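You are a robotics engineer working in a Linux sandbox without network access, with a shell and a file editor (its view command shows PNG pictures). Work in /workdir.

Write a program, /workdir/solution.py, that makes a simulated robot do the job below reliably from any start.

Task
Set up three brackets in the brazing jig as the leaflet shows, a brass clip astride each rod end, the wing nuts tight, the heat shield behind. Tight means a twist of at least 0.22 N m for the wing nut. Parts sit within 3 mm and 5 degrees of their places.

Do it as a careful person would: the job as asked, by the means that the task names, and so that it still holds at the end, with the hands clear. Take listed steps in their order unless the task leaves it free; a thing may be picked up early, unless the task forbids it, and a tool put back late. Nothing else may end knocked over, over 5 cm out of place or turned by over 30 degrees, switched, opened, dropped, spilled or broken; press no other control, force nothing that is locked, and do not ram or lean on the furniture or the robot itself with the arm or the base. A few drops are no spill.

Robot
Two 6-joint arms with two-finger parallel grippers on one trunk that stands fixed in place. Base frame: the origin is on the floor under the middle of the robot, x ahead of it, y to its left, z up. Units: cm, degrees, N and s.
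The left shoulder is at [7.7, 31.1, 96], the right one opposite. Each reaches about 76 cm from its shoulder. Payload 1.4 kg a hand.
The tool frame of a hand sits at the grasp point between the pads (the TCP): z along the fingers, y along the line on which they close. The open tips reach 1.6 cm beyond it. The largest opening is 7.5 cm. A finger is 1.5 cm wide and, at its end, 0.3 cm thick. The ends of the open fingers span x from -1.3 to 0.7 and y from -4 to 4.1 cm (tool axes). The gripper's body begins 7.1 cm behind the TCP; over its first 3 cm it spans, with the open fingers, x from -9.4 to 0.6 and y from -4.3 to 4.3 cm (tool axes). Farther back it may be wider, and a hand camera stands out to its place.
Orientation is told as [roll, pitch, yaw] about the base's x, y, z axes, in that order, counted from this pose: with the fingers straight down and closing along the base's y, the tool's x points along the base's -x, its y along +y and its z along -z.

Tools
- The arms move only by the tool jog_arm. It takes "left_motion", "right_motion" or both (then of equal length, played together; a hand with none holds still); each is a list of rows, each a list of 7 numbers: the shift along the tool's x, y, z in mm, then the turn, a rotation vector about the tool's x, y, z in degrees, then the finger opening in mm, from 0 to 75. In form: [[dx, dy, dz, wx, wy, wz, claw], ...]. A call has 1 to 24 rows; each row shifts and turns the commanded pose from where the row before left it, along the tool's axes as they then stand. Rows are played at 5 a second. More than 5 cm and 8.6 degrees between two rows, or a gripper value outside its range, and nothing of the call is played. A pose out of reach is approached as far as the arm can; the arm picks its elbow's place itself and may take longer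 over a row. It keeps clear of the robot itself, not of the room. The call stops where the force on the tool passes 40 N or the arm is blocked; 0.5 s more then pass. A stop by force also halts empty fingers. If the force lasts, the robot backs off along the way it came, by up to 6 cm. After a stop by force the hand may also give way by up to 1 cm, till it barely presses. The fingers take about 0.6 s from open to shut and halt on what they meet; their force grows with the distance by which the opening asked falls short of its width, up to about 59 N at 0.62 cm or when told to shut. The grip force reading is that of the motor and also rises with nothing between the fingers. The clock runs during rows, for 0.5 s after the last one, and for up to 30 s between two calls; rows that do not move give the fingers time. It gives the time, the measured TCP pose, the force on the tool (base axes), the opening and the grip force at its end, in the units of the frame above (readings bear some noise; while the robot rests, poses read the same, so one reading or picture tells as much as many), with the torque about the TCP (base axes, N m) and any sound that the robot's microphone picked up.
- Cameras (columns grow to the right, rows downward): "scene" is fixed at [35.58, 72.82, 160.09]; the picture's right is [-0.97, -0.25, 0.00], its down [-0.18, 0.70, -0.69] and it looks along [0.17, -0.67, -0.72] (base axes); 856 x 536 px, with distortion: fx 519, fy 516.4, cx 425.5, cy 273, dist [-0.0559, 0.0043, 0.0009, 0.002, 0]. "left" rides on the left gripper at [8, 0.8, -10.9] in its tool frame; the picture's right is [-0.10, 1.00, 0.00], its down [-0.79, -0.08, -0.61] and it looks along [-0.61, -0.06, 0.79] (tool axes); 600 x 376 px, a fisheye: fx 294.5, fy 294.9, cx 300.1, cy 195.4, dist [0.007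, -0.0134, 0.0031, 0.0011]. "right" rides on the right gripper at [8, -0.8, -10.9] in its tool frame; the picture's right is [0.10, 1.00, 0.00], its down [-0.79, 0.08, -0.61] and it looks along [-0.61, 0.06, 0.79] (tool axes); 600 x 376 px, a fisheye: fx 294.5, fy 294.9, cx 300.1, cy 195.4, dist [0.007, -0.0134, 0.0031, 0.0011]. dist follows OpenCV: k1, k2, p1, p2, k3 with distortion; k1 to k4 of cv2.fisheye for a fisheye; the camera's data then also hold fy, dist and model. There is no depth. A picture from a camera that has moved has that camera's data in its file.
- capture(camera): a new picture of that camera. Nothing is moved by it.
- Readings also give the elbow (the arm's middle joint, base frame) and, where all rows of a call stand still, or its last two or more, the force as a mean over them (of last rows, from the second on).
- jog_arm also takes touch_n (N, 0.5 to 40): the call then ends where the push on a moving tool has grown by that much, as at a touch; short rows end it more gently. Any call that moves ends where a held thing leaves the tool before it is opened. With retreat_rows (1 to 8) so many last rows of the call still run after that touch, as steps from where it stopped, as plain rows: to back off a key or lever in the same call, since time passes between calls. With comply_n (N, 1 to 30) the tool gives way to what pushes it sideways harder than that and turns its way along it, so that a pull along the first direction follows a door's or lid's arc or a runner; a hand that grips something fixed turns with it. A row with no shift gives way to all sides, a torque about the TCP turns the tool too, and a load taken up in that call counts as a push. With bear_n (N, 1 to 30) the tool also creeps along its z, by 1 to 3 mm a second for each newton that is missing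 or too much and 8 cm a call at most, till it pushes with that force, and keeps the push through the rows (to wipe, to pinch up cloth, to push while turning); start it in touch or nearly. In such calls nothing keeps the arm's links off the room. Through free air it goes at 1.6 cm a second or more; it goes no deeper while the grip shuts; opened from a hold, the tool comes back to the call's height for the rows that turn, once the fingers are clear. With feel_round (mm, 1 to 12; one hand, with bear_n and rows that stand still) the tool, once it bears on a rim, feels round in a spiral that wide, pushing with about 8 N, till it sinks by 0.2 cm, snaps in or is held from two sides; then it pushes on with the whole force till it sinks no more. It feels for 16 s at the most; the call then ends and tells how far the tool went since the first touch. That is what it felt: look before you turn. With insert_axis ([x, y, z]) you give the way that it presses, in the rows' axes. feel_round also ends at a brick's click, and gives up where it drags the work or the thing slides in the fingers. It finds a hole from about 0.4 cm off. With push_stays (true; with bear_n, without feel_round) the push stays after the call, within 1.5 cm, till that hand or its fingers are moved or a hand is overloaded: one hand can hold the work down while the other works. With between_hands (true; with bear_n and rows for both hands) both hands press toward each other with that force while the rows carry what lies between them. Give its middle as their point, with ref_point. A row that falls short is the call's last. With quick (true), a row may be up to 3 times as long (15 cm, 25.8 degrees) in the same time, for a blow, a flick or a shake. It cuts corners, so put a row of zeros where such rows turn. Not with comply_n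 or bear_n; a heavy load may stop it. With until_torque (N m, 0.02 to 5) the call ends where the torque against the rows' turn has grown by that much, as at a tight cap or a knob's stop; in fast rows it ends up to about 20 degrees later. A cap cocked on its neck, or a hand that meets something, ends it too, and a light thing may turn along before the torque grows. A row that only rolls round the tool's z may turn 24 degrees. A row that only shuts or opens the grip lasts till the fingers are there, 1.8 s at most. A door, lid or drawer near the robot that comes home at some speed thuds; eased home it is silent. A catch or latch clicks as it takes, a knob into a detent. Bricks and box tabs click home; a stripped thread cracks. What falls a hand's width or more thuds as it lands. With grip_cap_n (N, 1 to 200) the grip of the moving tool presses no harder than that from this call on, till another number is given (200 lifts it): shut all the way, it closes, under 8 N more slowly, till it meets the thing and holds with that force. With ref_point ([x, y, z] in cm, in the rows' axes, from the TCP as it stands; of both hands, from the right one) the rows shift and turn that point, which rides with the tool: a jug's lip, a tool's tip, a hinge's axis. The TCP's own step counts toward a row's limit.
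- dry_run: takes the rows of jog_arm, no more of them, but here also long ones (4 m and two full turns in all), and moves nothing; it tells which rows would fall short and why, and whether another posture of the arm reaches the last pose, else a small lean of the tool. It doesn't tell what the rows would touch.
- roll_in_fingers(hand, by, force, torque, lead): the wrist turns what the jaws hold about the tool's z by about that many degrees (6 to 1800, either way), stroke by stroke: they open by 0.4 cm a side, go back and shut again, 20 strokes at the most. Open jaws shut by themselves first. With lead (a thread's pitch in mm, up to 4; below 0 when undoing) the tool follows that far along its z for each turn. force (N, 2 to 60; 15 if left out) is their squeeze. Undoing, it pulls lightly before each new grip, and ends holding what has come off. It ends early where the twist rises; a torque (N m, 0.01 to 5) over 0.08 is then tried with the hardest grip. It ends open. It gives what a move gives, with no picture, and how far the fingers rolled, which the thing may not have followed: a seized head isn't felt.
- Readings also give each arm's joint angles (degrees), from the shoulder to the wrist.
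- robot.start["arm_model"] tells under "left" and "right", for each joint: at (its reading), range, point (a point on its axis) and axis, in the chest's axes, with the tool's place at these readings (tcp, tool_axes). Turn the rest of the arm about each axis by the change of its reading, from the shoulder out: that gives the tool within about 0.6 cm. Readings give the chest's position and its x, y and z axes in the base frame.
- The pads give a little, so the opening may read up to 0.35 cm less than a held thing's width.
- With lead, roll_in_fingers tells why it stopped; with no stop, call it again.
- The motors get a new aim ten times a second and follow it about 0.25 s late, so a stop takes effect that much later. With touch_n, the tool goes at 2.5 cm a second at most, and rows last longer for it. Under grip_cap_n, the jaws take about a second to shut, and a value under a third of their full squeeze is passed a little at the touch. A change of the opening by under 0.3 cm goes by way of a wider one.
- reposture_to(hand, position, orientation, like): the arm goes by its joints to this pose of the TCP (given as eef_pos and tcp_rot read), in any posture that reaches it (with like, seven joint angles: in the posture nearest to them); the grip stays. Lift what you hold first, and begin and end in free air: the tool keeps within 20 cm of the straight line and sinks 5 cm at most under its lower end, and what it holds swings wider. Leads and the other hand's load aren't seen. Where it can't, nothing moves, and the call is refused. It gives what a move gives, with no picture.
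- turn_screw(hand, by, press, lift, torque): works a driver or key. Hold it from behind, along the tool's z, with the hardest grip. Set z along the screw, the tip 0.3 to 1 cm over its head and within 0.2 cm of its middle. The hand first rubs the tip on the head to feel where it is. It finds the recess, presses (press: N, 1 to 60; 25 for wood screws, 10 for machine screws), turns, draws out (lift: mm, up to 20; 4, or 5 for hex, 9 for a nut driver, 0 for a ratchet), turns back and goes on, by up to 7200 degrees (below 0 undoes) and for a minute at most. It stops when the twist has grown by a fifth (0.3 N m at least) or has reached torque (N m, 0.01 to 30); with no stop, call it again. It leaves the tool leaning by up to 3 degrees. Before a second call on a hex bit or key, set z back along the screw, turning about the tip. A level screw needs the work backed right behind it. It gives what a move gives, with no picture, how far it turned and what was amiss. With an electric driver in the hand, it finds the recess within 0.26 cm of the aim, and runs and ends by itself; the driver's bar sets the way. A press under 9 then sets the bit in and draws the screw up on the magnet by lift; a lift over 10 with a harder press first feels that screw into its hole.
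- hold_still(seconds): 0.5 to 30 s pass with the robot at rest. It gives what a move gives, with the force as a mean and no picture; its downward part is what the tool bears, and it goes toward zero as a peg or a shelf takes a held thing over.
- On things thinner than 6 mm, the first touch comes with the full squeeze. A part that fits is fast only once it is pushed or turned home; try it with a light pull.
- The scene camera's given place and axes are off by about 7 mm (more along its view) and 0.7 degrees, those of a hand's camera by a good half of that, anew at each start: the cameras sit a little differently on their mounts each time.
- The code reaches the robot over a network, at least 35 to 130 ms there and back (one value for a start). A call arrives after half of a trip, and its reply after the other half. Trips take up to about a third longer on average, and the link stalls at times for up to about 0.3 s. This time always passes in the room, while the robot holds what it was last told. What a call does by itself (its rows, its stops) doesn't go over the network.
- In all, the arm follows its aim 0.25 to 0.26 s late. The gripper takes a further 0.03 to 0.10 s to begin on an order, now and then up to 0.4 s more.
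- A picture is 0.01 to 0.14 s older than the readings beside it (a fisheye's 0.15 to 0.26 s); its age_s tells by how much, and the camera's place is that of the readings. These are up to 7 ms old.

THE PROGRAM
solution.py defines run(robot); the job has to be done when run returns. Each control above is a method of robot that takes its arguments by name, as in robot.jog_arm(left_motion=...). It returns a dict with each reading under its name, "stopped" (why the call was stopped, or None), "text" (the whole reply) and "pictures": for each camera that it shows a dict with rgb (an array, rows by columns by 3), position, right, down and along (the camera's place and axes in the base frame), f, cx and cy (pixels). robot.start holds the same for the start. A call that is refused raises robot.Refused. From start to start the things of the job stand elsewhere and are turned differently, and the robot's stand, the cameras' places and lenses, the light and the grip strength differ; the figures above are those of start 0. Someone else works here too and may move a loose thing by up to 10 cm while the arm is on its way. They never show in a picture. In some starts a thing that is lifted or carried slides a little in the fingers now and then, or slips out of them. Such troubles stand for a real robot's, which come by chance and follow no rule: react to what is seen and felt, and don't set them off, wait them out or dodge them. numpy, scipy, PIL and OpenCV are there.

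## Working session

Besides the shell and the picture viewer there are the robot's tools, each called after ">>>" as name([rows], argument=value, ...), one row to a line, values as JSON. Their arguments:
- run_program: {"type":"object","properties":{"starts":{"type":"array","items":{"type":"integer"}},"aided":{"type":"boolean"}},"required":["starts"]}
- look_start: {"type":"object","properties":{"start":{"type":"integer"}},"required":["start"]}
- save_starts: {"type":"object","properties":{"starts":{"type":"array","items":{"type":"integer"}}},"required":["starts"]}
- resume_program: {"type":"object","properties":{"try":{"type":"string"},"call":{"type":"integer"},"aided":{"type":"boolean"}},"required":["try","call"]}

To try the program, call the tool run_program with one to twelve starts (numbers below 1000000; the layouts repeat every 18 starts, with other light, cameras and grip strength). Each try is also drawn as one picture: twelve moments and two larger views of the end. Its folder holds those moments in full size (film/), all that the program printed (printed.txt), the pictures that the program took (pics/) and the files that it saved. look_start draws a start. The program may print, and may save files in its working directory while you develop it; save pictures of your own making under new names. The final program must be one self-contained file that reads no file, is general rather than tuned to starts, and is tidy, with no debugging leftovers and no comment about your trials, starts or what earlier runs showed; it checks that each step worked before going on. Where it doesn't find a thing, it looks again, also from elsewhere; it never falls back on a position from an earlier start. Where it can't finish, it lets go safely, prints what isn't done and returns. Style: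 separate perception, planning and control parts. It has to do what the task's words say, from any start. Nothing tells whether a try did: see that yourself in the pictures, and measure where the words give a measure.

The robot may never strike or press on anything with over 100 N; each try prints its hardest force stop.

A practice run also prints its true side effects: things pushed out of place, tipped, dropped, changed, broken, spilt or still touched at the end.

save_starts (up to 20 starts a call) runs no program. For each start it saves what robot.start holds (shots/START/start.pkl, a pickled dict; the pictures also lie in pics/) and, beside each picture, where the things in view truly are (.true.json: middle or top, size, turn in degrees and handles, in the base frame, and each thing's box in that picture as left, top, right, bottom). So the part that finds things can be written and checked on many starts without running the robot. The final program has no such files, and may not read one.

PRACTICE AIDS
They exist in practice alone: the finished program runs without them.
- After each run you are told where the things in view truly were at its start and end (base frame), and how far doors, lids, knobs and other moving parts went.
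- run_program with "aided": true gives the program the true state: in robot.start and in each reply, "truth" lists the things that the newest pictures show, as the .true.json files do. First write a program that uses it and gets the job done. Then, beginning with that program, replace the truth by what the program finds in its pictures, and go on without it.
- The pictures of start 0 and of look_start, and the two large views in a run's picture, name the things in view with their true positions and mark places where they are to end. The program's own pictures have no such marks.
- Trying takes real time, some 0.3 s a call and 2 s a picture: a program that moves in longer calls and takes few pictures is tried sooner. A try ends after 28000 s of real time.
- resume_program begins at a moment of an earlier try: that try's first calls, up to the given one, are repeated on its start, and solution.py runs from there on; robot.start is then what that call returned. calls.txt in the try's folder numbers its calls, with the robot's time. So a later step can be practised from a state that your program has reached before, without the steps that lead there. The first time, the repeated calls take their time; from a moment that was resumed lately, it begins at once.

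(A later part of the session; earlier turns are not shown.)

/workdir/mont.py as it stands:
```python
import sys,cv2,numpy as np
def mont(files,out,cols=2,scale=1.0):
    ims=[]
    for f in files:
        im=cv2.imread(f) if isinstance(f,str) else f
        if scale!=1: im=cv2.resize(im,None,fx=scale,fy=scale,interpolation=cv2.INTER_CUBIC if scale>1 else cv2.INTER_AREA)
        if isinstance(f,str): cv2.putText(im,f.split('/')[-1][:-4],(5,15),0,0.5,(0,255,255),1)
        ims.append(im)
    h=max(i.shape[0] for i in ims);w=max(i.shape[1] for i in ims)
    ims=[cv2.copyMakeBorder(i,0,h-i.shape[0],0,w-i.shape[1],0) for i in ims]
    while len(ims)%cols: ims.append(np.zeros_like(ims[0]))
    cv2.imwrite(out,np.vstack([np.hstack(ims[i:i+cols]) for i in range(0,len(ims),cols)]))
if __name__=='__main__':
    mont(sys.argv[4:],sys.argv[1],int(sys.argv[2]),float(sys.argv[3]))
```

```bash
cd /workdir && cat src/g_control.py src/h_job.py
```

```text
# =============================================================================
# Control: moving an arm by its joints, and looking
# =============================================================================

class Trouble(Exception):
    """A step did not work, and the arm is free to try again."""


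class OutOfReach(Trouble):
    """The arm cannot bring what it holds to its goal."""


class Arm:
    """Drives one arm. Its aim is kept as joint angles, since friction makes each joint trail on its own.

    A joint rests short of its aim by its lag, so the aim is led in the sense in which the joint is to move.
    """

    LAG = np.array([0.06, 0.25, 0.12, 0.68, 0.58, 0.65])
    STIFFNESS = np.array([80.0, 80.0, 80.0, 10.0, 10.0, 10.0])
    PARKED = np.array([15.0, -25.0, 100.0, 75.0, 0.0, 0.0])
    FAST, BRISK, SLOW, GENTLE = 1.0, 0.5, 0.2, 0.07

    def __init__(self, robot, world, side):
        self.robot, self.world, self.side = robot, world, side
        self.hand = world.hands[side]
        self.aim, self.claw, self.reply, self.stop = None, 7.5, None, ""
        self.lead = np.zeros(6)
        self.parked = False

    @property
    def readings(self):
        return self.hand.joints.readings

    @property
    def tool(self):
        return self.hand.tool.pose

    @property
    def held(self):
        return next((thing for thing in self.world.things if thing.parent is self.hand.tool), None)

    @property
    def load(self):
        return WEIGHTS[self.held.kind] if self.held else 0.0

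    def give(self, joints, point, force):
        """How far the aim has to lie beyond some joint angles for a point of the tool frame to exert a force."""
        twists = joint_twists(joints)
        levers = np.degrees(twists[:3]) + np.cross(twists[3:].T, carry(tool_pose(joints), point)).T
        return np.degrees(force @ levers / 100 / self.STIFFNESS)

    def bearing(self, joints, force):
        """As give, for a force upward on the held part or else at the finger tips."""
        held = self.held
        return self.give(joints, carry(held.local, held.shape.middle) if held else PAD[0], force * Z)

    def call(self, name, **arguments):
        try:
            self.reply = getattr(self.robot, name)(**arguments)
        except self.robot.Refused as refusal:
            raise Trouble(f"the {self.side} arm refused a move: {refusal}")
        self.stop = self.reply["stopped"] or ""
        for hand in self.world.hands.values():
            hand.take(self.reply)

    def check_grip(self):
        held = self.held
        if held and (self.hand.opening < self.claw + 0.08 or "left the tool" in self.stop):
            self.world.lose(held)
            raise Trouble(f"a {held.kind} slipped out of the fingers")

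    def reposture(self, joints):
        """Go straight to some joint angles; this also tells what the aim is."""
        tool = tool_pose(joints)
        angles = Rotation.from_matrix(tool[:3, :3] @ DOWN.T).as_euler("xyz", degrees=True)
        self.call("reposture_to", hand=self.side, position=(tool[:3, 3] + SHOULDERS[self.side]).tolist(),
                  orientation=angles.tolist())
        self.aim = np.array(joints, float)

    def recover(self):
        """After a stop the aim is no longer known; set it anew where the arm is."""
        stop, self.aim = self.stop, np.clip(self.readings, JOINT_LIMITS[0] + 1, JOINT_LIMITS[1] - 1)
        note("recover", stop[:60])
        with contextlib.suppress(Trouble):
            self.reposture(self.aim + self.bearing(self.aim, self.load))
        self.stop = stop

    def play(self, aims, claw=None, **options):
        """Play one row for each aim, or more if it is far. Tells whether all were played."""
        self.claw = self.claw if claw is None else float(np.clip(claw, 0, 7.5))
        self.parked = False
        aims = np.clip(aims, JOINT_LIMITS[0] + 1, JOINT_LIMITS[1] - 1)
        tools, longest = [tool_pose(self.aim)], 2.9 if options.get("quick") else 0.97
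        for a, b in zip([self.aim, *aims], aims):
            pace = max(distance(tool_pose(a), tool_pose(b)) / 5.0, angle_between(tool_pose(a), tool_pose(b)) / 8.6)
            count = math.ceil(1.3 * pace / longest) if pace > longest else 1
            tools += [tool_pose(aim) for aim in np.linspace(a, b, count + 1)[1:]]
        rows = [[*(pose_step(inverse(a) @ b) * (10, 10, 10, 1, 1, 1)).tolist(), 10 * self.claw]
                for a, b in zip(tools, tools[1:])]
        for first in range(0, len(rows), 24):
            self.call("jog_arm", **{self.side + "_motion": rows[first:first + 24]}, **options)
            played = not self.stop and "short by" not in self.reply["text"]
            if not played:
                break
        self.aim = aims[-1]
        if not played:
            self.recover()
        self.check_grip()
        return played

    def glide(self, legs, claw=None):
        """Pass through (readings, speed) legs, easing in and out."""
        aims, last = [self.aim], self.readings
        for goal, speed in legs:
            share = np.clip((goal - last) / 1.0, -1, 1)
            self.lead = share * self.LAG + (1 - np.abs(share)) * self.lead
            tools = [tool_pose(last + (goal - last) * share) for share in np.linspace(0, 1, 7)]
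            pace = max(max(distance(a, b) / 4.2, angle_between(a, b) / 7.4) for a, b in zip(tools, tools[1:]))
            count = max(1, math.ceil(6 * pace / speed))
            way = [last + (goal - last) * k / count for k in range(len(aims) > 1, count + 1)]
            aims += [joints + self.lead + self.bearing(joints, self.load) for joints in way]
            last = goal
        ease = 4 if max(speed for _, speed in legs) > self.SLOW else 2
        aims = np.array([aims[0]] * (ease - 1) + aims + [aims[-1]] * (ease - 1))
        return self.play([aims[k:k + ease].mean(0) for k in range(1, len(aims) - ease + 1)], claw)

    def line(self, start, tool, speed):
        """Legs that take the tool straight from where some readings have it to a pose."""
        first = self.hand.tool_at(start)
        count = math.ceil(max(distance(first, tool) / 4.0, 1))
        return [(self.hand.readings_for(between(first, tool, (k + 1) / count))[0], speed) for k in range(count)]

    def reach(self, tool, speed=SLOW, claw=None):
        return self.glide(self.line(self.readings, tool, speed), claw)

    def rise(self, height, claw=None):
        return self.reach(self.hand.tool_at(raised(self.hand, self.readings, self.tool[2, 3] + height)), claw=claw)

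    def swing(self, tools, claw=None, press=0.0, **options):
        """Set the fingers, then pass through tool poses, one in each row, pressing down with some force."""
        way = [self.readings] + [self.hand.readings_for(tool)[0] for tool in tools]
        aims = [b + np.clip(b - a, -1, 1) * self.LAG + self.bearing(b, -press) for a, b in zip(way, way[1:])]
        return self.play([self.aim] * (claw is not None) + aims, claw, **options)

    def bear_on(self, where, pushes):
        """Bring the held part slowly to a pose at which some of its points exert forces."""
        held = self.held
        joints = self.hand.readings_for(where @ inverse(held.local))[0]
        aim = joints + self.bearing(joints, self.load)
        aim += sum(self.give(joints, carry(held.local, point), force) for point, force in pushes)
        return self.play([*np.linspace(self.aim, aim, 9)[1:], aim, aim])

    def creep(self, shift):
        """Move the aim by a small step, whatever the tool touches."""
        first, count = self.hand.tool_at(self.aim), 1 + math.ceil(np.linalg.norm(shift) / 0.4)
        return self.play([self.hand.readings_for(shifted(first, shift * (k + 1) / count))[0] for k in range(count)])

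    def relax(self):
        """Stop pressing."""
        return self.play([self.readings.copy()])

    def sink(self, miss, entry, tolerance, press=0.8):
        """Go down in steps till miss(), the way that is left to a goal, has no depth; tell how far the aim has run ahead.

        It goes on below the height entry over the goal only when it is in line to within a tolerance.
        Where it is held up it presses by the joints, since a lower aim alone would also push outward.
        """
        pressed, blocked = 0.0, False
        for step in range(16):
            way = miss()
            height, aside = -way[2], np.linalg.norm(way[:2])
            room = height - entry
            if height < 0.06 or pressed > press + (0.0 if blocked else 0.8):
                break
            if blocked:
                drop = 0.3
            elif room < -0.25:
                drop = min(height + 0.03, 0.7)
            elif aside < tolerance + 0.015 * step and room < 0.6:
                drop = min(height, max(room, 0) + 0.45)
            else:
                drop = np.clip(room - 0.25, 0.0, 0.8)
            if blocked:
                played = self.play([self.aim + self.bearing(self.readings, -0.5)] * 2)
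            else:
                played = self.creep(np.r_[0.6 * way[:2], -drop])
            if not played:
                break
            sunk = height + miss()[2]
            pressed += drop - sunk
            blocked = drop > 0.25 and sunk < 0.45 * drop and height - sunk < entry + 0.3
            note("sink", -miss(), pressed)
        return pressed

    def drag(self, shift):
        """Move what the fingers hold along the table, with as much force as that takes."""
        start, length, ahead = self.tool, np.linalg.norm(shift), unit(shift)
        gone, step, pull = 0.0, 1.0, 1.5
        for _ in range(25):
            goal = min(gone + step, length)
            joints = self.hand.readings_for(shifted(start, goal * ahead))[0]
            if not self.play(list(np.linspace(self.aim, joints + self.give(joints, PAD[0], pull * ahead), 5)[1:])):
                break
            before, gone = gone, (self.tool - start)[:3, 3] @ ahead
            step, pull = np.clip(1.0 + gone - before, 1.0, 3.0), pull + 1.1 * (goal - gone)
            note("drag", gone, pull, pose_step(inverse(start) @ self.tool))
            if gone > length - 0.4 or pull > 15:
                break
        self.relax()

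    def travel(self, tool, claw=None):
        """Rise, swing over everything and come down to a pose."""
        hand, goal, held = self.hand, self.hand.readings_for(tool)[0], self.held
        points = np.r_[finger_points(hand.opening), finger_points(claw or hand.opening), BODY_POINTS]
        if held:
            points = np.r_[points, carry(held.local, held.shape.samples[0][::5])]
        for _ in range(2):
            if np.abs(self.aim - self.readings).max() > 3.0:
                note("resync", self.aim - self.readings)
                self.reposture(self.readings + self.bearing(self.readings, 0.5))
            first, last = route(hand, self.world.terrain(), self.readings, goal, points)
            legs = self.line(self.readings, hand.tool_at(first), self.BRISK) + [(last, self.FAST)]
            if self.glide(legs + self.line(last, tool, self.BRISK), claw):
                if distance(self.tool, tool) > 2.5:
                    note("resync", pose_step(inverse(tool) @ self.tool))
                    self.reposture(goal)
                return
            self.rise(5.0)
        raise Trouble(f"the {self.side} arm is blocked")

    def park(self):
        """Go up and back, out of the other arm's way."""
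        joints = self.PARKED * (1 if self.side == "left" else -1, 1, 1, 1, 1, 1)
        if not self.parked:
            if self.aim is not None:
                self.travel(self.hand.tool_at(joints))
            self.reposture(joints)
        self.parked = True

    def set_claw(self, claw):
        return self.play([self.aim] * 2, claw)

    def view(self):
        """Come to rest and take a picture."""
        self.call("hold_still", seconds=0.5)
        if self.stop:
            self.recover()
        self.check_grip()
        return View(self.robot.capture(camera=self.side)["pictures"][self.side], self.hand)


# =============================================================================
# Control: finding, taking and placing parts
# =============================================================================

class Scout:
    """Takes the hand cameras to where they see what is needed."""

    BOARDS = {"left": "sheet board", "right": "rod board"}
    STOCK = {"left": ("sheet", "clip", "shield"), "right": ("rod", "strap", "nut")}
    # Spots ahead of the jig's middle and toward a board's side, with a turn of the hand toward the jig.
    ROUND_THE_JIG = ((-16, 46, 0), (-17, 13, 0), (16, 20, 25), (-2, 48, 0), (-19, 30, 0), (0, 0, 0), (-17, -10, 0),
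                     (16, 40, 0), (-6, -34, 0))

    def __init__(self, world, arms):
        self.world, self.arms = world, arms

    def use(self, side):
        """One arm, with the other one parked."""
        for other, arm in self.arms.items():
            if other != side:
                arm.park()
        return self.arms[side]

    def look(self, arm):
        """A view from where an arm is, with the arm's errors corrected by it."""
        view = arm.view()
        self.world.follow_fingers(view)
        self.world.follow_fixtures(view)
        return view

    def look_at(self, side, spot, near, turn=0.0, level=84.0):
        arm = self.use(side)
        tool = viewpoint(arm.hand, self.world.terrain(), np.array(spot, float), near, turn, level)
        if tool is None:
            return None
        arm.travel(tool, 7.5)
        return self.look(arm)

    def find_fixture(self, side, kind, spot, height, ys, yaws):
        for turn, ahead, near in ((0, 0, 34), (20, 8, 38), (-20, -6, 30), (0, 4, 42)):
            view = self.look_at(side, spot + ahead * X, near, turn, 93.0)
            if view and self.world.find_fixture(view, kind, height, (36, 72), ys, yaws):
                return
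        raise Trouble(f"the {kind} was not found")

    def survey(self):
        """Find the jig, the boards and what lies on them; this also calibrates both arms."""
        world = self.world
        for arm in self.arms.values():
            arm.park()
        self.find_fixture("left", "jig", np.array([50.0, 0.0, JIG_TOP]), JIG_TOP, (-18, 18), [0])
        for side, sign in (("right", -1), ("left", 1)):
            self.look_at(side, world.jig.centre, 26, 0, 91.0)
            beside = world.jig.pose[:3, 3] + (-5, 34 * sign, BOARD - JIG_TOP)
            self.find_fixture(side, self.BOARDS[side], beside, BOARD, (beside[1] - 12, beside[1] + 12), [-4, 0, 4])
            board = world.all(self.BOARDS[side])[0]
            for ahead in (8, -1, -10):
                view = self.look_at(side, carry(board.pose, ahead * X), 20)
                if view:
                    world.follow_parts(view)
                    for kind in filter(self.missing, self.STOCK[side]):
                        world.discover(view, kind, carry(board.pose, ahead * X), (9, 12), [UPRIGHT])

    def missing(self, kind):
        return KINDS[kind][0] > sum(thing.seat is not None or thing.merit > 0.58 for thing in self.world.all(kind))

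    def spots(self, kind):
        """Where to look for a part that has not been seen, the likelier places first, each with a turn of the hand."""
        side = "left" if kind in self.STOCK["left"] else "right"
        sign, jig = 1 if side == "left" else -1, self.world.jig.pose[:3, 3]
        board = self.world.all(self.BOARDS[side])[0]
        on_board = [(carry(board.pose, ahead * X), 0) for ahead in (-7, 7)]
        round_it = [(jig + (x, sign * y, 0), -sign * turn) for x, y, turn in self.ROUND_THE_JIG]
        spots = round_it[:5] + on_board + round_it[5:] if kind == "strap" else on_board + round_it
        return spots + [(spot, 30 * sign if turn == 0 else 0) for spot, turn in spots]

    def side_for(self, spot):
        return "left" if spot[1] > self.world.jig.centre[1] else "right"

    def look_closely(self, thing):
        """Check how a loose part lies."""
        view, thing.revised = self.look_at(self.side_for(thing.centre), thing.centre, 15), False
        if view:
            self.world.reconsider(view, thing)

    def search(self, kind, spots):
        """Look at spots in turn till a part of a kind shows."""
        world = self.world
        for spot, turn in spots:
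            spot = np.r_[spot[:2], world.terrain().at(spot)]
            view = self.look_at(self.side_for(spot), spot, 22, turn, 86.0)
            if view:
                world.follow_parts(view)
                for attitudes in [UPRIGHT], KINDS[kind][2][1:]:
                    found = world.discover(view, kind, spot, (24, 24) if kind == "strap" else (12, 12), attitudes, True)
                    for thing in found:
                        if thing.merit < 0.72:
                            self.look_closely(thing)
                    if found and any(thing in world.things for thing in found):
                        return True
                    if found:
                        break
        return False

    def search_near(self, thing):
        """Look for a part round the place where it was lost."""
        aside = ((0, 0, 0), (-6, 0, 30), (0, 8, -30), (0, -8, 30), (6, 0, -30))
        return self.search(thing.kind, [(thing.centre + (x, y, 0), turn) for x, y, turn in aside])

    def sits(self, arm, thing, seat):
        """Whether a part is seen on a seat, from where an arm is or else from a better place."""
        if self.world.sits(self.look(arm), thing, seat):
            return True
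        view = self.look_at(arm.side, thing.centre, 14, 20)
        return view is not None and self.world.sits(view, thing, seat)


class Slider:
    """Slides the boards along the table."""

    def __init__(self, world, scout):
        self.world, self.scout = world, scout
        self.homes = {}

    def shift_board(self, board, goal):
        """Take a board by a rib and slide it till its middle is at a goal."""
        world, handle = self.world, HANDLES[board.kind]
        for _ in range(3):
            shift = (goal - board.pose[:3, 3]) * (1, 1, 0)
            grip = board_grip(world, board, shift) if np.linalg.norm(shift) > 1.2 else None
            if grip is None:
                break
            arm = self.scout.use(handle.side)
            arm.travel(shifted(board.pose @ grip, Handler.HOVER * Z), handle.opening)
            self.scout.look(arm)
            arm.reach(shifted(board.pose @ grip, 0.1 * Z))
            arm.set_claw(handle.width - 0.58)
            note("handle", arm.hand.opening)
            if abs(arm.hand.opening - handle.width) < 0.35:
                start = arm.tool
                arm.drag(shift)
                world.slide(board, arm.tool @ inverse(start), start)
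            arm.set_claw(handle.opening)
            arm.rise(Handler.HOVER)
            self.scout.look_at(handle.side, board.centre, 28)
            note("board", board.pose[:3, 3], yaw_of(board.pose))
        return np.linalg.norm((goal - board.pose[:3, 3])[:2]) < 2.0

    def draw(self, board, ahead):
        """Draw a board near, if what lies some way ahead of its middle is far to reach."""
        self.homes.setdefault(board, board.pose[:3, 3].copy())
        self.shift_board(board, board.pose[:3, 3] + board_shift(self.world, board, ahead))

    def restore(self, board):
        """Put a board back where it stood. Tells if it is there."""
        return board not in self.homes or self.shift_board(board, self.homes[board])


class Handler:
    """Takes a part and puts it down."""

    HOVER = 2.5
    SQUEEZE = 0.4
    SLIDE = spread_of((0.4, 0.02, 0.4), (1.5, 8.0, 1.5))
    # How far above its place a part first meets the jig.
    ENTRY = {"sheet": 1.0, "rod": 1.1, "clip": 0.6, "strap": 2.15, "nut": 0.48}
    # From how far above its place it finds its own way.
    ENOUGH = {"sheet": 0.55, "shield": 0.6}
    # Where to aim, try by try: toward the wrist, since a part that is pressed skids away from it, and sideways.
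    AIMS = ((0.06, 0), (0.03, 0), (0.2, 0), (-0.12, 0), (0.05, 0.17), (0.05, -0.17))

    def __init__(self, world, scout):
        self.world, self.scout = world, scout

    def approach(self, thing, leg):
        """Bring the open fingers round a part; they are lined up before they pass its top."""
        world, arm = self.world, self.scout.use(leg.side)
        planned, grasp = thing.pose, inverse(thing.pose) @ leg.tool
        top = carry(planned, thing.shape.corners)[:, 2].max()
        entry = min(top - carry(leg.tool, finger_points(leg.opening))[:, 2].min(), 1.3)
        arm.travel(shifted(leg.tool, self.HOVER * Z), leg.opening)
        for height, shift in ((entry + 0.45, 0.8), (0.0, 1.0)):
            if not world.reconsider(self.scout.look(arm), thing):
                raise Trouble(f"a {thing.kind} is not where it was seen")
            if distance(thing.pose @ grasp, planned @ grasp) > shift or angle_between(thing.pose, planned) > 10 * shift:
                raise Trouble(f"a {thing.kind} lies otherwise than it seemed")
            if height:
                arm.reach(shifted(thing.pose @ grasp, height * Z))

        def miss():
            return carry(thing.pose @ grasp, PAD[0]) - carry(arm.tool, PAD[0])

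        pressed = arm.sink(miss, entry, 0.2, 0.4)
        if miss()[2] < -0.25:
            pressed = arm.sink(miss, entry, 0.2, 0.4)
        if is_rolled(thing, leg.tool):
            # The lower finger stays on the table as it closes.
            arm.swing([shifted(thing.pose @ grasp, -0.15 * Z)] * 2, press=0.8)
            note("rolled", miss())
        elif pressed > 0.3:
            arm.relax()
        return arm

    def pick(self, thing, leg):
        world, arm, kind, width = self.world, self.approach(thing, leg), thing.kind, leg.grasp.width
        rolled = is_rolled(thing, leg.tool)
        arm.set_claw({"clip": 0.6, "shield": 0.5}.get(kind, width - self.SQUEEZE))
        opening = arm.hand.opening
        note("grip", kind, width, opening, arm.reply[arm.side + "_grip_force"], pose_step(inverse(thing.pose @ leg.grasp.tool) @ arm.tool))
        if opening < arm.claw + 0.12:
            arm.set_claw(leg.opening)
            arm.rise(self.HOVER)
            raise Trouble(f"the fingers missed a {kind}")
        crosswise = kind == "clip" and tilt_of(thing.pose) < 15 and (opening > 1.035) != (width > 1.1)
        world.take_hold(arm.hand, thing, leg.grasp.tool if opening < width + 0.07 or crosswise else None)
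        if crosswise:
            thing.turn_axes(flat_pose(0, 0, 0, 90))
        if rolled:
            thing.loosen(spread_of(0.15, 10.0), pose(carry(arm.tool, PAD[0])))
        arm.rise(self.HOVER + (kind == "shield"))
        self.check_hold(arm, thing)
        return arm

    def check_hold(self, arm, thing):
        """Look where a held part is now; it may have slid in the fingers."""
        view = self.scout.look(arm)
        thing.loosen(spread_of((0.03, 0.01, 0.03), (0.1, 0.7, 0.1)), arm.tool)
        if thing.kind == "shield":
            fit = self.world.follow(view, thing, 0.6)
        elif thing.kind == "clip":
            # It is too small to show how far from the camera it is, so it is taken to slide only up or down.
            down = np.r_[0.4 * arm.tool[2, :3], 0, 0, 0]
            doubt = spread_of((0.05, 0.02, 0.05), (1.5, 8.0, 1.5)) + np.outer(down, down)
            fit = self.world.follow_widely(view, thing, doubt, pose(thing.centre, arm.tool[:3, :3]))
        else:
            fit = self.world.follow_widely(view, thing, self.SLIDE, arm.tool)
        note("held", thing.kind, fit and fit.merit, pose_step(thing.local))

    def insert(self, arm, thing, local, entry, aims):
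        """Bring a held part down to a pose of the jig's frame and leave it pressed there."""
        jig = self.world.jig

        def tool_for(height):
            return shifted(jig.pose @ local, height * Z + aside) @ inverse(thing.local)

        def miss():
            way = (jig.pose @ local - thing.pose)[:3, 3]
            return way + aside * np.clip(-way[2] / min(entry, 0.6), 0, 1)

        def check_reach():
            if arm.hand.readings_for(tool_for(0))[1] < -1:
                raise OutOfReach(f"the place of a {thing.kind} is out of reach")

        aside = np.zeros(3)
        check_reach()
        arm.travel(tool_for(entry + 2.2))
        self.check_hold(arm, thing)
        for inward, sideways in aims:
            wristward = unit((arm.hand.base.pose - arm.tool)[:3, 3] * (1, 1, 0))
            aside = inward * wristward + sideways * np.cross(Z, wristward)
            for _ in range(3):
                check_reach()
                arm.reach(tool_for(entry + 0.7))
                self.check_hold(arm, thing)
                note("miss", -miss(), pose_step(inverse(jig.pose @ local) @ thing.pose)[3:])
                if np.linalg.norm(miss()[:2]) < 0.5 and angle_between(thing.pose, jig.pose @ local) < 2.5:
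                    break
            arm.sink(miss, entry, 0.1)
            self.check_hold(arm, thing)
            note("down", pose_step(inverse(jig.pose @ local) @ thing.pose))
            if -miss()[2] < self.ENOUGH.get(thing.kind, 0.25) and angle_between(thing.pose, jig.pose @ local) < 7:
                return
            arm.reach(tool_for(entry + 1.5))
            thing.loosen(0.1 * self.SLIDE, arm.tool)
            self.check_hold(arm, thing)
        raise Trouble(f"a {thing.kind} would not go in")

    def release(self, arm, thing):
        if np.abs(arm.aim - arm.readings).max() > 1.0:
            arm.relax()
        self.world.let_go(thing, self.world.jig)
        arm.set_claw(opening_for(arm.hand.opening + 0.1))
        arm.rise(self.HOVER)

    def bring(self, arm, thing, goal):
        """Bring a held part down on a level spot, or onto a seat where it is not to stay."""
        local = inverse(self.world.jig.pose) @ goal
        if any(distance(local, seat) < 0.3 for seat in seats(thing.kind)):
            self.insert(arm, thing, local, self.ENTRY.get(thing.kind, 2.8), self.AIMS)
        else:
            self.insert(arm, thing, local, 2.0 if thing.kind == "shield" else 0.1, self.AIMS[:1])

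    def put_back(self, arm, thing, origin, tool):
        """Let go of a held part where it was taken, or else with the hand where it was then."""
        try:
            self.bring(arm, thing, origin)
        except Trouble:
            if not arm.held:
                raise
            arm.travel(shifted(tool, (self.HOVER + 1) * Z))
            arm.sink(lambda: (tool - arm.tool)[:3, 3], self.HOVER, 1.0, 0.4)
        self.release(arm, thing)
        self.world.reconsider(self.scout.look(arm), thing)

    def onward(self, arm, thing, leg, goal):
        """Where to bring a part that has been taken: as was planned, unless it lies otherwise in the fingers."""
        as_planned = alike(thing.kind, thing.local, inverse(leg.grasp.tool), 0.35, 8)
        as_planned &= angle_between(thing.local, inverse(leg.grasp.tool)) < 90
        if not as_planned or arm.hand.readings_for(leg.goal @ inverse(thing.local))[1] < 1:
            leg = Carrier(self.world, thing).best(goal)
        if leg is None:
            raise Trouble(f"a {thing.kind} is held awkwardly")
        return leg.goal

    def start_thread(self, arm, nut):
        """Twist a held nut onto its stud, as far as the arm can follow."""
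        foot, tools = nut.pose[:3, 3], []
        upright = pose(foot, rot(Z, yaw_of(nut.pose))) @ inverse(nut.local)
        for angle in range(7, 120, 7):
            tools.append(turned(upright, rot(Z, -angle), foot))
        free = np.isfinite(tool_costs(arm.hand, self.world.terrain(), np.array(tools), *np.full((2, len(tools)), arm.hand.opening + 1.2)))
        note("twist", 7 * np.r_[free, False].argmin())
        arm.swing(tools[:max(np.r_[free, False].argmin(), 8)], press=0.6, until_torque=0.4)

    def deliver(self, arm, thing, leg, place):
        """Bring a held part to a place of the jig's frame, or else down on the way there. Tells which."""
        seat = self.world.jig.pose @ place
        goal = self.onward(arm, thing, leg, seat)
        if distance(goal, seat) > 0.1:
            self.bring(arm, thing, goal)
            return False
        self.insert(arm, thing, inverse(self.world.jig.pose) @ goal, self.ENTRY[thing.kind], self.AIMS)
        return True

    def move(self, thing, leg, index):
        """Take a part and put it on a seat, or down on the way there."""
        world, kind, origin, place = self.world, thing.kind, thing.pose, landing(thing.kind, index)
        local, arm = inverse(world.jig.pose) @ leg.goal, self.pick(thing, leg)
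        try:
            try:
                final = self.deliver(arm, thing, leg._replace(goal=world.jig.pose @ local), place)
            except OutOfReach:
                note("trouble", "plan anew")
                final = self.deliver(arm, thing, leg._replace(goal=world.jig.pose @ local), place)
        except Trouble:
            if arm.held:
                self.put_back(arm, thing, origin, leg.tool)
            raise
        if final and kind == "nut":
            self.start_thread(arm, thing)
        self.release(arm, thing)
        if not final:
            world.reconsider(self.scout.look(arm), thing)
        elif self.scout.sits(arm, thing, place):
            thing.seat = index
        else:
            raise Trouble(f"a {kind} does not sit right")
```

```bash
cd /workdir && cat src/i_job.py
```

```text
# =============================================================================
# Control: the wing nuts, the heat shield and the whole job
# =============================================================================

class Tightener:
    """Runs a wing nut down stroke by stroke, with the hand swinging round the stud."""

    TORQUE = 0.5
    LIFT = 2.0

    def __init__(self, world, scout):
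        self.world, self.scout = world, scout

    def gauge(self, arm, nut, seat, expected):
        """How high a nut is seen over its seat; None if it is not seen on its stud."""
        jig = self.world.jig
        poses = [jig.pose @ seat @ flat_pose(0, 0, expected, yaw) for yaw in range(0, 180, 15)]
        seen = self.world.choose(self.scout.look(arm), nut, poses, spread_of(0.1, 4.0))
        *aside, height = (inverse(jig.pose @ seat) @ nut.pose)[:3, 3]
        note("nut", pose_step(inverse(jig.pose @ seat) @ nut.pose), tilt_of(nut.pose))
        return height if seen and np.linalg.norm(aside) < 0.25 else None

    def tighten(self, nut):
        world, seat, height = self.world, seats("nut")[nut.seat], THREAD
        sweep = best_sweep(world, nut, carry(world.jig.pose @ seat, np.zeros(3)))
        if sweep is None:
            raise Trouble("a nut is out of reach")
        arm = self.scout.use(sweep.side)

        def grip(azimuth, lift=0.0):
            return nut_grip(carry(world.jig.pose @ seat, (max(height, 0) + lift) * Z), azimuth, sweep.tilt)

        def way_to(azimuth, step, lift=0.0):
            now = yaw_of(arm.tool @ pose(turn=DOWN))
            return [grip(angle, lift) for angle in np.linspace(now, azimuth, 2 + int(abs(now - azimuth) / step))]

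        def twist(step, claw=None, **options):
            arm.swing(way_to(sweep.last, step)[1:], claw, until_torque=self.TORQUE, **options)
            note("stroke", arm.hand.opening, yaw_of(arm.tool @ pose(turn=DOWN)), arm.reply[arm.side + "_moment"][2])
            return "torque grew" in arm.stop

        arm.travel(grip(sweep.first, self.LIFT), NUT_OPENING)
        firm, doubts = False, 0
        for stroke in range(45):
            if firm or stroke % 4 == 0:
                seen = self.gauge(arm, nut, seat, max(height, 0))
                if firm and seen is not None and seen < 0.15:
                    return
                height, doubts = height if seen is None else seen, doubts + (firm or seen is None)
                if doubts > 3:
                    break
            arm.reach(grip(sweep.first))
            firm = twist(12, 0.0, quick=True) and twist(5)
            height -= 0.05
            arm.set_claw(NUT_OPENING)
            back = way_to(sweep.first, 18, self.LIFT)
            arm.swing([between(arm.tool, back[0], 0.5), back[0], *back, back[-1]], quick=True)
        raise Trouble("a nut would not run down tight")


class Shielder:
    """Stands the heat shield in the forks."""

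    def __init__(self, world, scout, handler):
        self.world, self.scout, self.handler = world, scout, handler

    def right(self, arm, shield, plan):
        """Push a shield that leans in the forks upright with the near finger, so that it drops in."""
        jig = self.world.jig
        first, start = arm.tool, near_tip(arm.tool, 1.3)
        self.world.let_go(shield, jig)
        for share, opening in ((0.3, 2.3), (0.65, 2.8), (1.0, RIGHTING_OPENING)):
            last = jig.pose @ righting_tool(plan.grip, plan.last_lean, opening)
            tool = between(first, last, share)
            tip = start + share * (near_tip(last, opening) - start)
            arm.reach(shifted(tool, tip - near_tip(tool, opening)), 1.5 * Arm.GENTLE, opening)
            note("right", carry(inverse(jig.pose), near_tip(arm.tool, opening)))
        for _ in range(3):
            short = near_tip(last, opening) - near_tip(arm.tool, opening)
            if short[0] > 0.1:
                arm.creep(short)
        arm.reach(shifted(arm.tool, 3.5 * unit(Z - arm.tool[:3, 2])))
        shield.restart(jig.pose @ seats("shield")[0], spread_of(*PLAY["shield"]))

    def lower(self, arm, shield, lean):
        """Put one end into its fork and push it against the wall there, so that the other end clears its own."""
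        jig, end = self.world.jig, 1 if arm.side == "left" else -1
        level, tipped, corner = in_forks(lean), one_end_in_forks(lean, end), end * SHIELD_END * Y
        entry = 2.74 - carry(level, shield.shape.corners)[:, 2].min()
        self.handler.insert(arm, shield, shifted(tipped, -0.45 * end * Y), entry, Handler.AIMS)
        arm.bear_on(jig.pose @ tipped, [(corner, 4 * end * Y - 2 * Z)])
        note("wall", pose_step(inverse(jig.pose @ tipped) @ shield.pose))
        arm.bear_on(jig.pose @ level, [(corner, 3 * end * Y - 1.5 * Z), (-corner, -Z)])
        note("level", pose_step(inverse(jig.pose @ level) @ shield.pose))
        arm.bear_on(jig.pose @ level, [(corner, -0.5 * Z), (-corner, -0.5 * Z)])
        self.handler.check_hold(arm, shield)
        note("level", pose_step(inverse(jig.pose @ level) @ shield.pose))

    def push_home(self, shield):
        """Push the raised end of a cocked shield off the wall of its fork."""
        world, end = self.world, 1 if shield.local[2, 1] > 0 else -1
        push = end_push(world, shield, end)
        if push is None:
            raise Trouble("the shield is cocked, and its raised end is out of reach")
        arm, touch, inward = self.scout.use(push[0]), inverse(shield.pose) @ push[1], -end * world.jig.pose[:3, 1]
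        arm.travel(shifted(shield.pose @ touch, 2.0 * Z - 1.2 * inward), 0.0)
        world.follow(self.scout.look(arm), shield)
        arm.reach(shifted(shield.pose @ touch, -0.6 * inward))
        lap = end * (inverse(world.jig.pose) @ shield.pose)[1, 3]
        joints = arm.hand.readings_for(shifted(shield.pose @ touch, max(lap, 0.2) * inward))[0]
        aim = joints + arm.give(joints, PAD[0], 2.0 * inward)
        arm.play([*np.linspace(arm.aim, aim, 9)[1:], aim, aim])
        note("push", end, lap, pose_step(inverse(shield.pose @ touch) @ arm.tool))
        arm.reach(shifted(arm.tool, -1.5 * inward))

    def carry_over(self, shield):
        """Take the shield out of its holders and put it into the forks."""
        world, handler = self.world, self.handler
        plan, origin = plan_shield(world, shield), shield.pose
        if plan is None:
            raise Trouble("the shield is out of reach")
        note("shield", plan.side, plan.grip[:3, 3], plan[2:])
        tool = leaned(shield.pose, plan.first_lean, SHIELD_TOP - 1) @ plan.grip
        arm = handler.pick(shield, Leg(plan.side, Grasp(plan.grip, 1.2, 0.0), tool, 3.0, None, 0.0))
        save(JOBS[-1])
        try:
            self.lower(arm, shield, plan.lean)
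        except Trouble:
            if arm.held:
                handler.put_back(arm, shield, origin, tool)
            raise
        if plan.lean > 5:
            self.right(arm, shield, plan)
        else:
            handler.release(arm, shield)
        save(JOBS[-1])

    def locate(self, shield):
        """See whether the shield stands in the forks or in its holders, first where it was last."""
        world = self.world
        jig, board = world.jig, world.all("sheet board")[0]
        places = [(jig, [seats("shield")[0], cocked(1), cocked(-1)]), (board, [IN_HOLDERS])]
        places.sort(key=lambda place: distance(place[0].pose @ place[1][0], shield.pose))
        for (fixture, poses), turn in itertools.product(places, (-15, 15)):
            view = self.scout.look_at("left", carry(fixture.pose @ poses[0], shield.shape.middle), 24, turn)
            if view and world.recognise(view, shield, fixture, poses, spread_of((0.1, 0.25 if fixture is jig else 1.2, 0.1), 1.0)):
                return fixture
        raise Trouble("the shield stands neither in its holders nor in the forks")

    def set_up(self, shield):
        world, problem = self.world, "the shield would not sit"
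        for _ in range(7):
            in_jig = self.locate(shield) is world.jig
            note("shield seen", in_jig, pose_step(shield.local))
            if in_jig and alike("shield", shield.local, seats("shield")[0], 0.28, 2.5):
                shield.seat = 0
                return
            try:
                if in_jig:
                    self.push_home(shield)
                else:
                    self.carry_over(shield)
            except Trouble as trouble:
                note("trouble", str(trouble))
                problem = str(trouble)
        raise Trouble(problem)


class Job:
    """The steps of the leaflet."""

    def __init__(self, robot):
        self.world = World(robot.start)
        self.arms = {side: Arm(robot, self.world, side) for side in SHOULDERS}
        self.scout = Scout(self.world, self.arms)
        self.handler = Handler(self.world, self.scout)
        self.tightener = Tightener(self.world, self.scout)
        self.shielder = Shielder(self.world, self.scout, self.handler)
        self.slider = Slider(self.world, self.scout)
        self.undone = {}

    def next_move(self, kind, index):
        """A loose part and the first leg of its way to a seat."""
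        world, spots, checked = self.world, iter(self.scout.spots(kind)), []
        while True:
            move = next_leg(world, kind, world.jig.pose @ landing(kind, index))
            if move is not None:
                return move
            doubted = [thing for thing in world.loose(kind) if thing not in checked]
            if doubted:
                checked.append(doubted[0])
                self.scout.look_closely(doubted[0])
            elif not self.scout.search(kind, spots):
                raise Trouble(f"a {kind} lies out of reach" if world.loose(kind) else f"no further {kind} was found")

    def fill(self, kind, index):
        """Bring a part to one seat."""
        save(self)
        for _ in range(10):
            thing, leg = self.next_move(kind, index)
            note("leg", kind, index, leg.side, leg.cost, thing.centre, 180 - tilt_of(leg.tool), leg.grasp.width)
            try:
                self.handler.move(thing, leg, index)
            except Trouble as trouble:
                note("trouble", str(trouble))
                thing.failures += 1
            if thing.seat is not None:
                return thing
            if thing not in self.world.things:
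                self.scout.search_near(thing)
        raise Trouble(f"a {kind} would not sit")

    def step(self, kind):
        """One step of the leaflet, at each station where the steps before it were done."""
        for index, seat in enumerate(seats(kind)):
            station = station_of(seat)
            if station in self.undone or any(thing.seat == index for thing in self.world.all(kind)):
                continue
            try:
                thing = self.fill(kind, index)
                if kind == "nut":
                    save(self)
                    self.tightener.tighten(thing)
                if kind == "sheet" and self.world.loose(kind):
                    self.slider.draw(self.world.all("sheet board")[0], PEDESTALS[-1] - 1.5)
            except Trouble as trouble:
                self.undone[station] = f"from its {kind} on: {trouble}"

    def inspect(self, *kinds):
        """Look over the stations again; gives the parts that are no longer seen on their seats."""
        world, amiss = self.world, []
        for station, y in STATION_NAMES.items():
            doubted = [thing for thing in world.all(*kinds)
                       if thing.seat is not None and station_of(seats(thing.kind)[thing.seat]) == station]
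            for turn in (0, 25):
                view = doubted and self.scout.look_at("left" if y > -1 else "right", carry(world.jig.pose, (-3, y, 1)), 16, turn)
                if view:
                    doubted = [thing for thing in doubted if not world.sits(view, thing, seats(thing.kind)[thing.seat])]
            amiss += doubted
        note("amiss", [thing.kind for thing in amiss])
        return amiss

    def mend_clips(self):
        for _ in range(2):
            amiss = self.inspect("clip")
            if not amiss:
                return
            for clip in amiss:
                clip.seat = None
            self.step("clip")

    def do(self):
        self.scout.survey()
        for kind in ("sheet", "rod", "clip"):
            self.step(kind)
        self.mend_clips()
        self.step("strap")
        self.slider.restore(self.world.all("rod board")[0])
        self.step("nut")
        self.mend_clips()
        save(self)
        try:
            self.slider.draw(self.world.all("sheet board")[0], IN_HOLDERS[0, 3] + 3.0)
            self.shielder.set_up(self.world.all("shield")[0])
        except Trouble as trouble:
            self.undone["the heat shield"] = str(trouble)
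        save(self)
        for thing in self.inspect("sheet", "rod", "clip", "strap"):
            self.undone.setdefault(station_of(seats(thing.kind)[thing.seat]), f"its {thing.kind} seems out of place")

    def tidy(self):
        """Put the boards back and take the hands away."""
        for board in self.world.all(*HANDLES):
            if not self.slider.restore(board):
                self.undone["the " + board.kind] = "it is not back in its place"
        for arm in self.arms.values():
            arm.park()


def run(robot):
    job = Job(robot)
    for part in (job.do, job.tidy):
        try:
            part()
        except Trouble as trouble:
            job.undone["the job" if part == job.do else "tidying up"] = str(trouble)
    for what, why in job.undone.items():
        print(f"Not done: {what}, {why}.")
    if not job.undone:
        print("The three brackets are set up, the nuts are tight and the shield stands behind them.")
```

```bash
cd /workdir && ls runs | tail -5; ls -la runs/038_start198/ | head -20; cat notes.py; cat t40.py; cat t55.py
```

```text
036_start7
037_start3
037_start6
038_start198
038_start199
total 98188
drwxr-xr-x  4 agent agent     4096 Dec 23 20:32 .
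drwxr-xr-x 57 agent agent     4096 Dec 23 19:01 ..
-rw-r--r--  1 agent agent    42136 Jan  1  1970 calls.txt
-rw-r--r--  1 agent agent 86084396 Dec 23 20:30 cases.pkl
drwxr-xr-x  2 agent agent     4096 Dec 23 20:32 film
-rw-r--r--  1 agent agent  1688499 Jan  1  1970 film.png
-rw-r--r--  1 agent agent  3699183 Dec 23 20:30 log.pkl
drwxr-xr-x  2 agent agent    36864 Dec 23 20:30 pics
-rw-r--r--  1 agent agent      107 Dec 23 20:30 printed.txt
-rw-r--r--  1 agent agent  1413391 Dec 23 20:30 snaps.pkl
-rw-r--r--  1 agent agent   134714 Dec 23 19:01 solution.py
-rw-r--r--  1 agent agent  7407849 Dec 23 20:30 states.pkl
from dev import *
import re
d,L,N=runlog(sys.argv[1]);pat=sys.argv[2] if len(sys.argv)>2 else '.';lo,hi=(map(int,sys.argv[3:5])) if len(sys.argv)>4 else (0,1e9)
def f(x):
    if isinstance(x,np.ndarray): return '['+' '.join('%.2f'%v for v in x.ravel())+']'
    return '%.2f'%x if isinstance(x,(float,np.floating)) else str(x)
rows=[(i,' '.join(map(f,a))) for i,a in N]+[(i,'STOP '+str(l[2]['stopped'])) for i,l in enumerate(L) if l[2].get('stopped')]
for i,s in sorted(rows,key=lambda r:r[0]):
    if re.search(pat,s) and lo<=i<=hi: print(i,re.sub(r'(?<![0-9])0\.','.',s).replace('-.00','0').replace(' .00',' 0'),end=' | ')
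print()
import pickle,sys,collections,numpy as np
log,notes=pickle.load(open('runs/%s/log.pkl'%sys.argv[1],'rb'))
T=collections.Counter();N=collections.Counter()
prev=0
for n,k,r in log[1:]:
    c=r.get('clock',prev)
    dt=c-prev;prev=c
    if n=='jog_arm':
        rows=k.get('left_motion') or k.get('right_motion')
        t=len(rows)*.2+.5
        T['jog rows']+=len(rows)*.2;T['jog tail']+=.5;T['jog rest']+=dt-t;N['jog']+=1
    else: T[n]+=dt;N[n]+=1
print({k:round(v) for k,v in T.items()},dict(N),prev)
from t51 import *
d='runs/'+sys.argv[1];lo,hi=int(sys.argv[2]),int(sys.argv[3])
log,notes=pickle.load(open(d+'/log.pkl','rb'))
T={t[0]:t for t in track(d)}
np.set_printoptions(precision=1)
for i in range(lo,hi):
    n,k,r=log[i]
    if n=='capture': continue
    s='left' if 'left_motion' in k or k.get('hand')=='left' else 'right' if n!='hold_still' else s
    extra=[l for l in r['text'].split('\n') if not l.startswith(('left_','right_','clock','chest')) and 'joints allow' not in l]
    print(i,n[:4],len(k.get(s+'_motion',[])),np.array(r[s+'_eef_pos']),*( (T[i][3],T[i][2]-T[i][3]) if i in T else ()),r[s+'_gripper_width'],r[s+'_moment'][2],str(extra)[:200])
```

```bash
cd /workdir && cat cases.py; df -h /workdir | tail -1; du -sh runs; cat dev.py
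```

```text
from dev import *
import io,zlib,functools
G=load('a-f');G['note']=lambda *a:NOTES.append(a);NOTES=[];globals().update({k:v for k,v in G.items() if k[0]!='_'})
@functools.cache
def rundata(run):
    d,L,N=runlog(run);caps=[i for i,l in enumerate(L) if l[0]=='capture']
    fs=sorted(glob.glob(d+'/pics/*.png'),key=lambda x:int(x.split('/')[-1].split('_')[0]));fs=fs[len(fs)-len(caps):]
    return L,dict(zip(caps,fs)),pickle.load(open(d+'/cases.pkl','rb'))
class U(pickle.Unpickler):
    def persistent_load(s,p): return SHAPES[p[1]] if p[0]=='shape' else G[p[1]]
def cases(run,names=None,kinds=None,calls=None):
    L,F,C=rundata(run)
    for i,name,kind,blob in C:
        if (names and name not in names) or (kinds and kind not in kinds) or (calls and i not in calls): continue
        W,args=U(io.BytesIO(zlib.decompress(blob))).load();side=L[i][1]['camera']
        view=View(dict(L[i][2]['pictures'][side],rgb=cv2.imread(F[i])[...,::-1].copy()),W.hands[side])
        NOTES.clear();yield i,name,W,view,args
def zoom(view,W,centre,bodies,half=40,size=240,txt='',without=()):
    px=view.pixels(np.array(centre))[0];O=[Outline(view.picture,view.camera.pose,bodies,W.screens(view,centre,3,without))] if bodies else []
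    im=draw(view.picture,O,size/2/half,(px[0]-half,px[1]-half,px[0]+half,px[1]+half));im=cv2.resize(im,(size,size));cv2.putText(im,txt,(3,14),0,.45,(0,255,255),1);return im
/dev/vda        252G  4.3G   77G   6% /
2.4G	runs
import glob,pickle,sys,time,json
def load(pattern='a-z'):
    g={}
    for f in sorted(glob.glob('/workdir/src/[%s]_*.py'%pattern)): exec(compile(open(f).read(),f,'exec'),g)
    return g
import numpy as np,cv2
np.set_printoptions(precision=2,suppress=True,linewidth=200)
from mont import mont
def draw(pic,outlines,scale=3,crop=None,gain=1.15,measure=0):
    im=np.clip(pic.rgb[...,::-1]*gain,0,255).astype(np.uint8)
    x0,y0,x1,y1=[int(v) for v in crop] if crop is not None else (0,0,im.shape[1],im.shape[0])
    im=cv2.warpAffine(im,np.float32([[scale,0,-x0*scale],[0,scale,-y0*scale]]),(int((x1-x0)*scale),int((y1-y0)*scale)),flags=cv2.INTER_CUBIC)
    for k,o in enumerate(outlines):
        if not len(o.points): continue
        s=o.support()
        for p,w in zip(o.pixels,s):
            q=(p-[x0,y0])*scale
            cv2.circle(im,(int(q[0]*16),int(q[1]*16)),16 if scale>=2 else 10,(0,255,0) if w>.4 else (255,0,255),-1,cv2.LINE_AA,4)
    return np.rot90(im,2).copy() if pic.fisheye else im
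def shot(s):
    return pickle.load(open(f'/workdir/shots/{s}/start.pkl','rb')),json.load(open(glob.glob(f'/workdir/shots/{s}/pics/*scene*.true.json')[0]))['things']

def runlog(run):
    d=glob.glob('/workdir/runs/'+run+'*')[0];L,N=pickle.load(open(d+'/log.pkl','rb'));return d,L,N
def pic_of(d,L,i,cam):
    p=dict(L[i][2]['pictures'][cam]);n=sum(1 for l in L[:i] if cam in (l[2].get('pictures') or {}))
    f=sorted(glob.glob(d+'/pics/*_%s.png'%cam),key=lambda x:int(x.split('/')[-1].split('_')[0]))
    n+=len(f)-sum(1 for l in L if cam in (l[2].get('pictures') or {}))
    p['rgb']=cv2.imread(f[n])[...,::-1].copy();return p
def start_of(d,L):
    st=dict(L[0][2]);st['pictures']={k:dict(v,rgb=np.zeros((376,600,3),np.uint8)) for k,v in (st.get('pictures') or {}).items()};return st
def scatter(x,y,c=None,title='',xl=None,yl=None,W=300,H=260):
    x,y=np.asarray(x,float),np.asarray(y,float);xl=xl or np.percentile(x,[.5,99.5]);yl=yl or np.percentile(y,[1,99])
    im=np.full((H,W,3),255,np.uint8);P=lambda a,b:(int(15+(a-xl[0])/(xl[1]-xl[0])*(W-30)),int(H-20-(b-yl[0])/(yl[1]-yl[0])*(H-45)))
    cv2.line(im,P(xl[0],0),P(xl[1],0),(190,)*3);cv2.line(im,P(0,yl[0]),P(0,yl[1]),(190,)*3)
    c=np.zeros(len(x)) if c is None else np.asarray(c,float);col=cv2.applyColorMap((np.clip(c,0,1)*255).astype(np.uint8)[None],cv2.COLORMAP_JET)[0]
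    for a,b,k in zip(x,y,col): cv2.circle(im,P(a,b),2,k.tolist(),-1)
    cv2.putText(im,'%s y %.2f..%.2f'%(title,*yl),(3,14),0,.42,(0,0,0));cv2.putText(im,'x %.1f..%.1f'%tuple(xl),(3,H-4),0,.42,(0,0,0));return im
```

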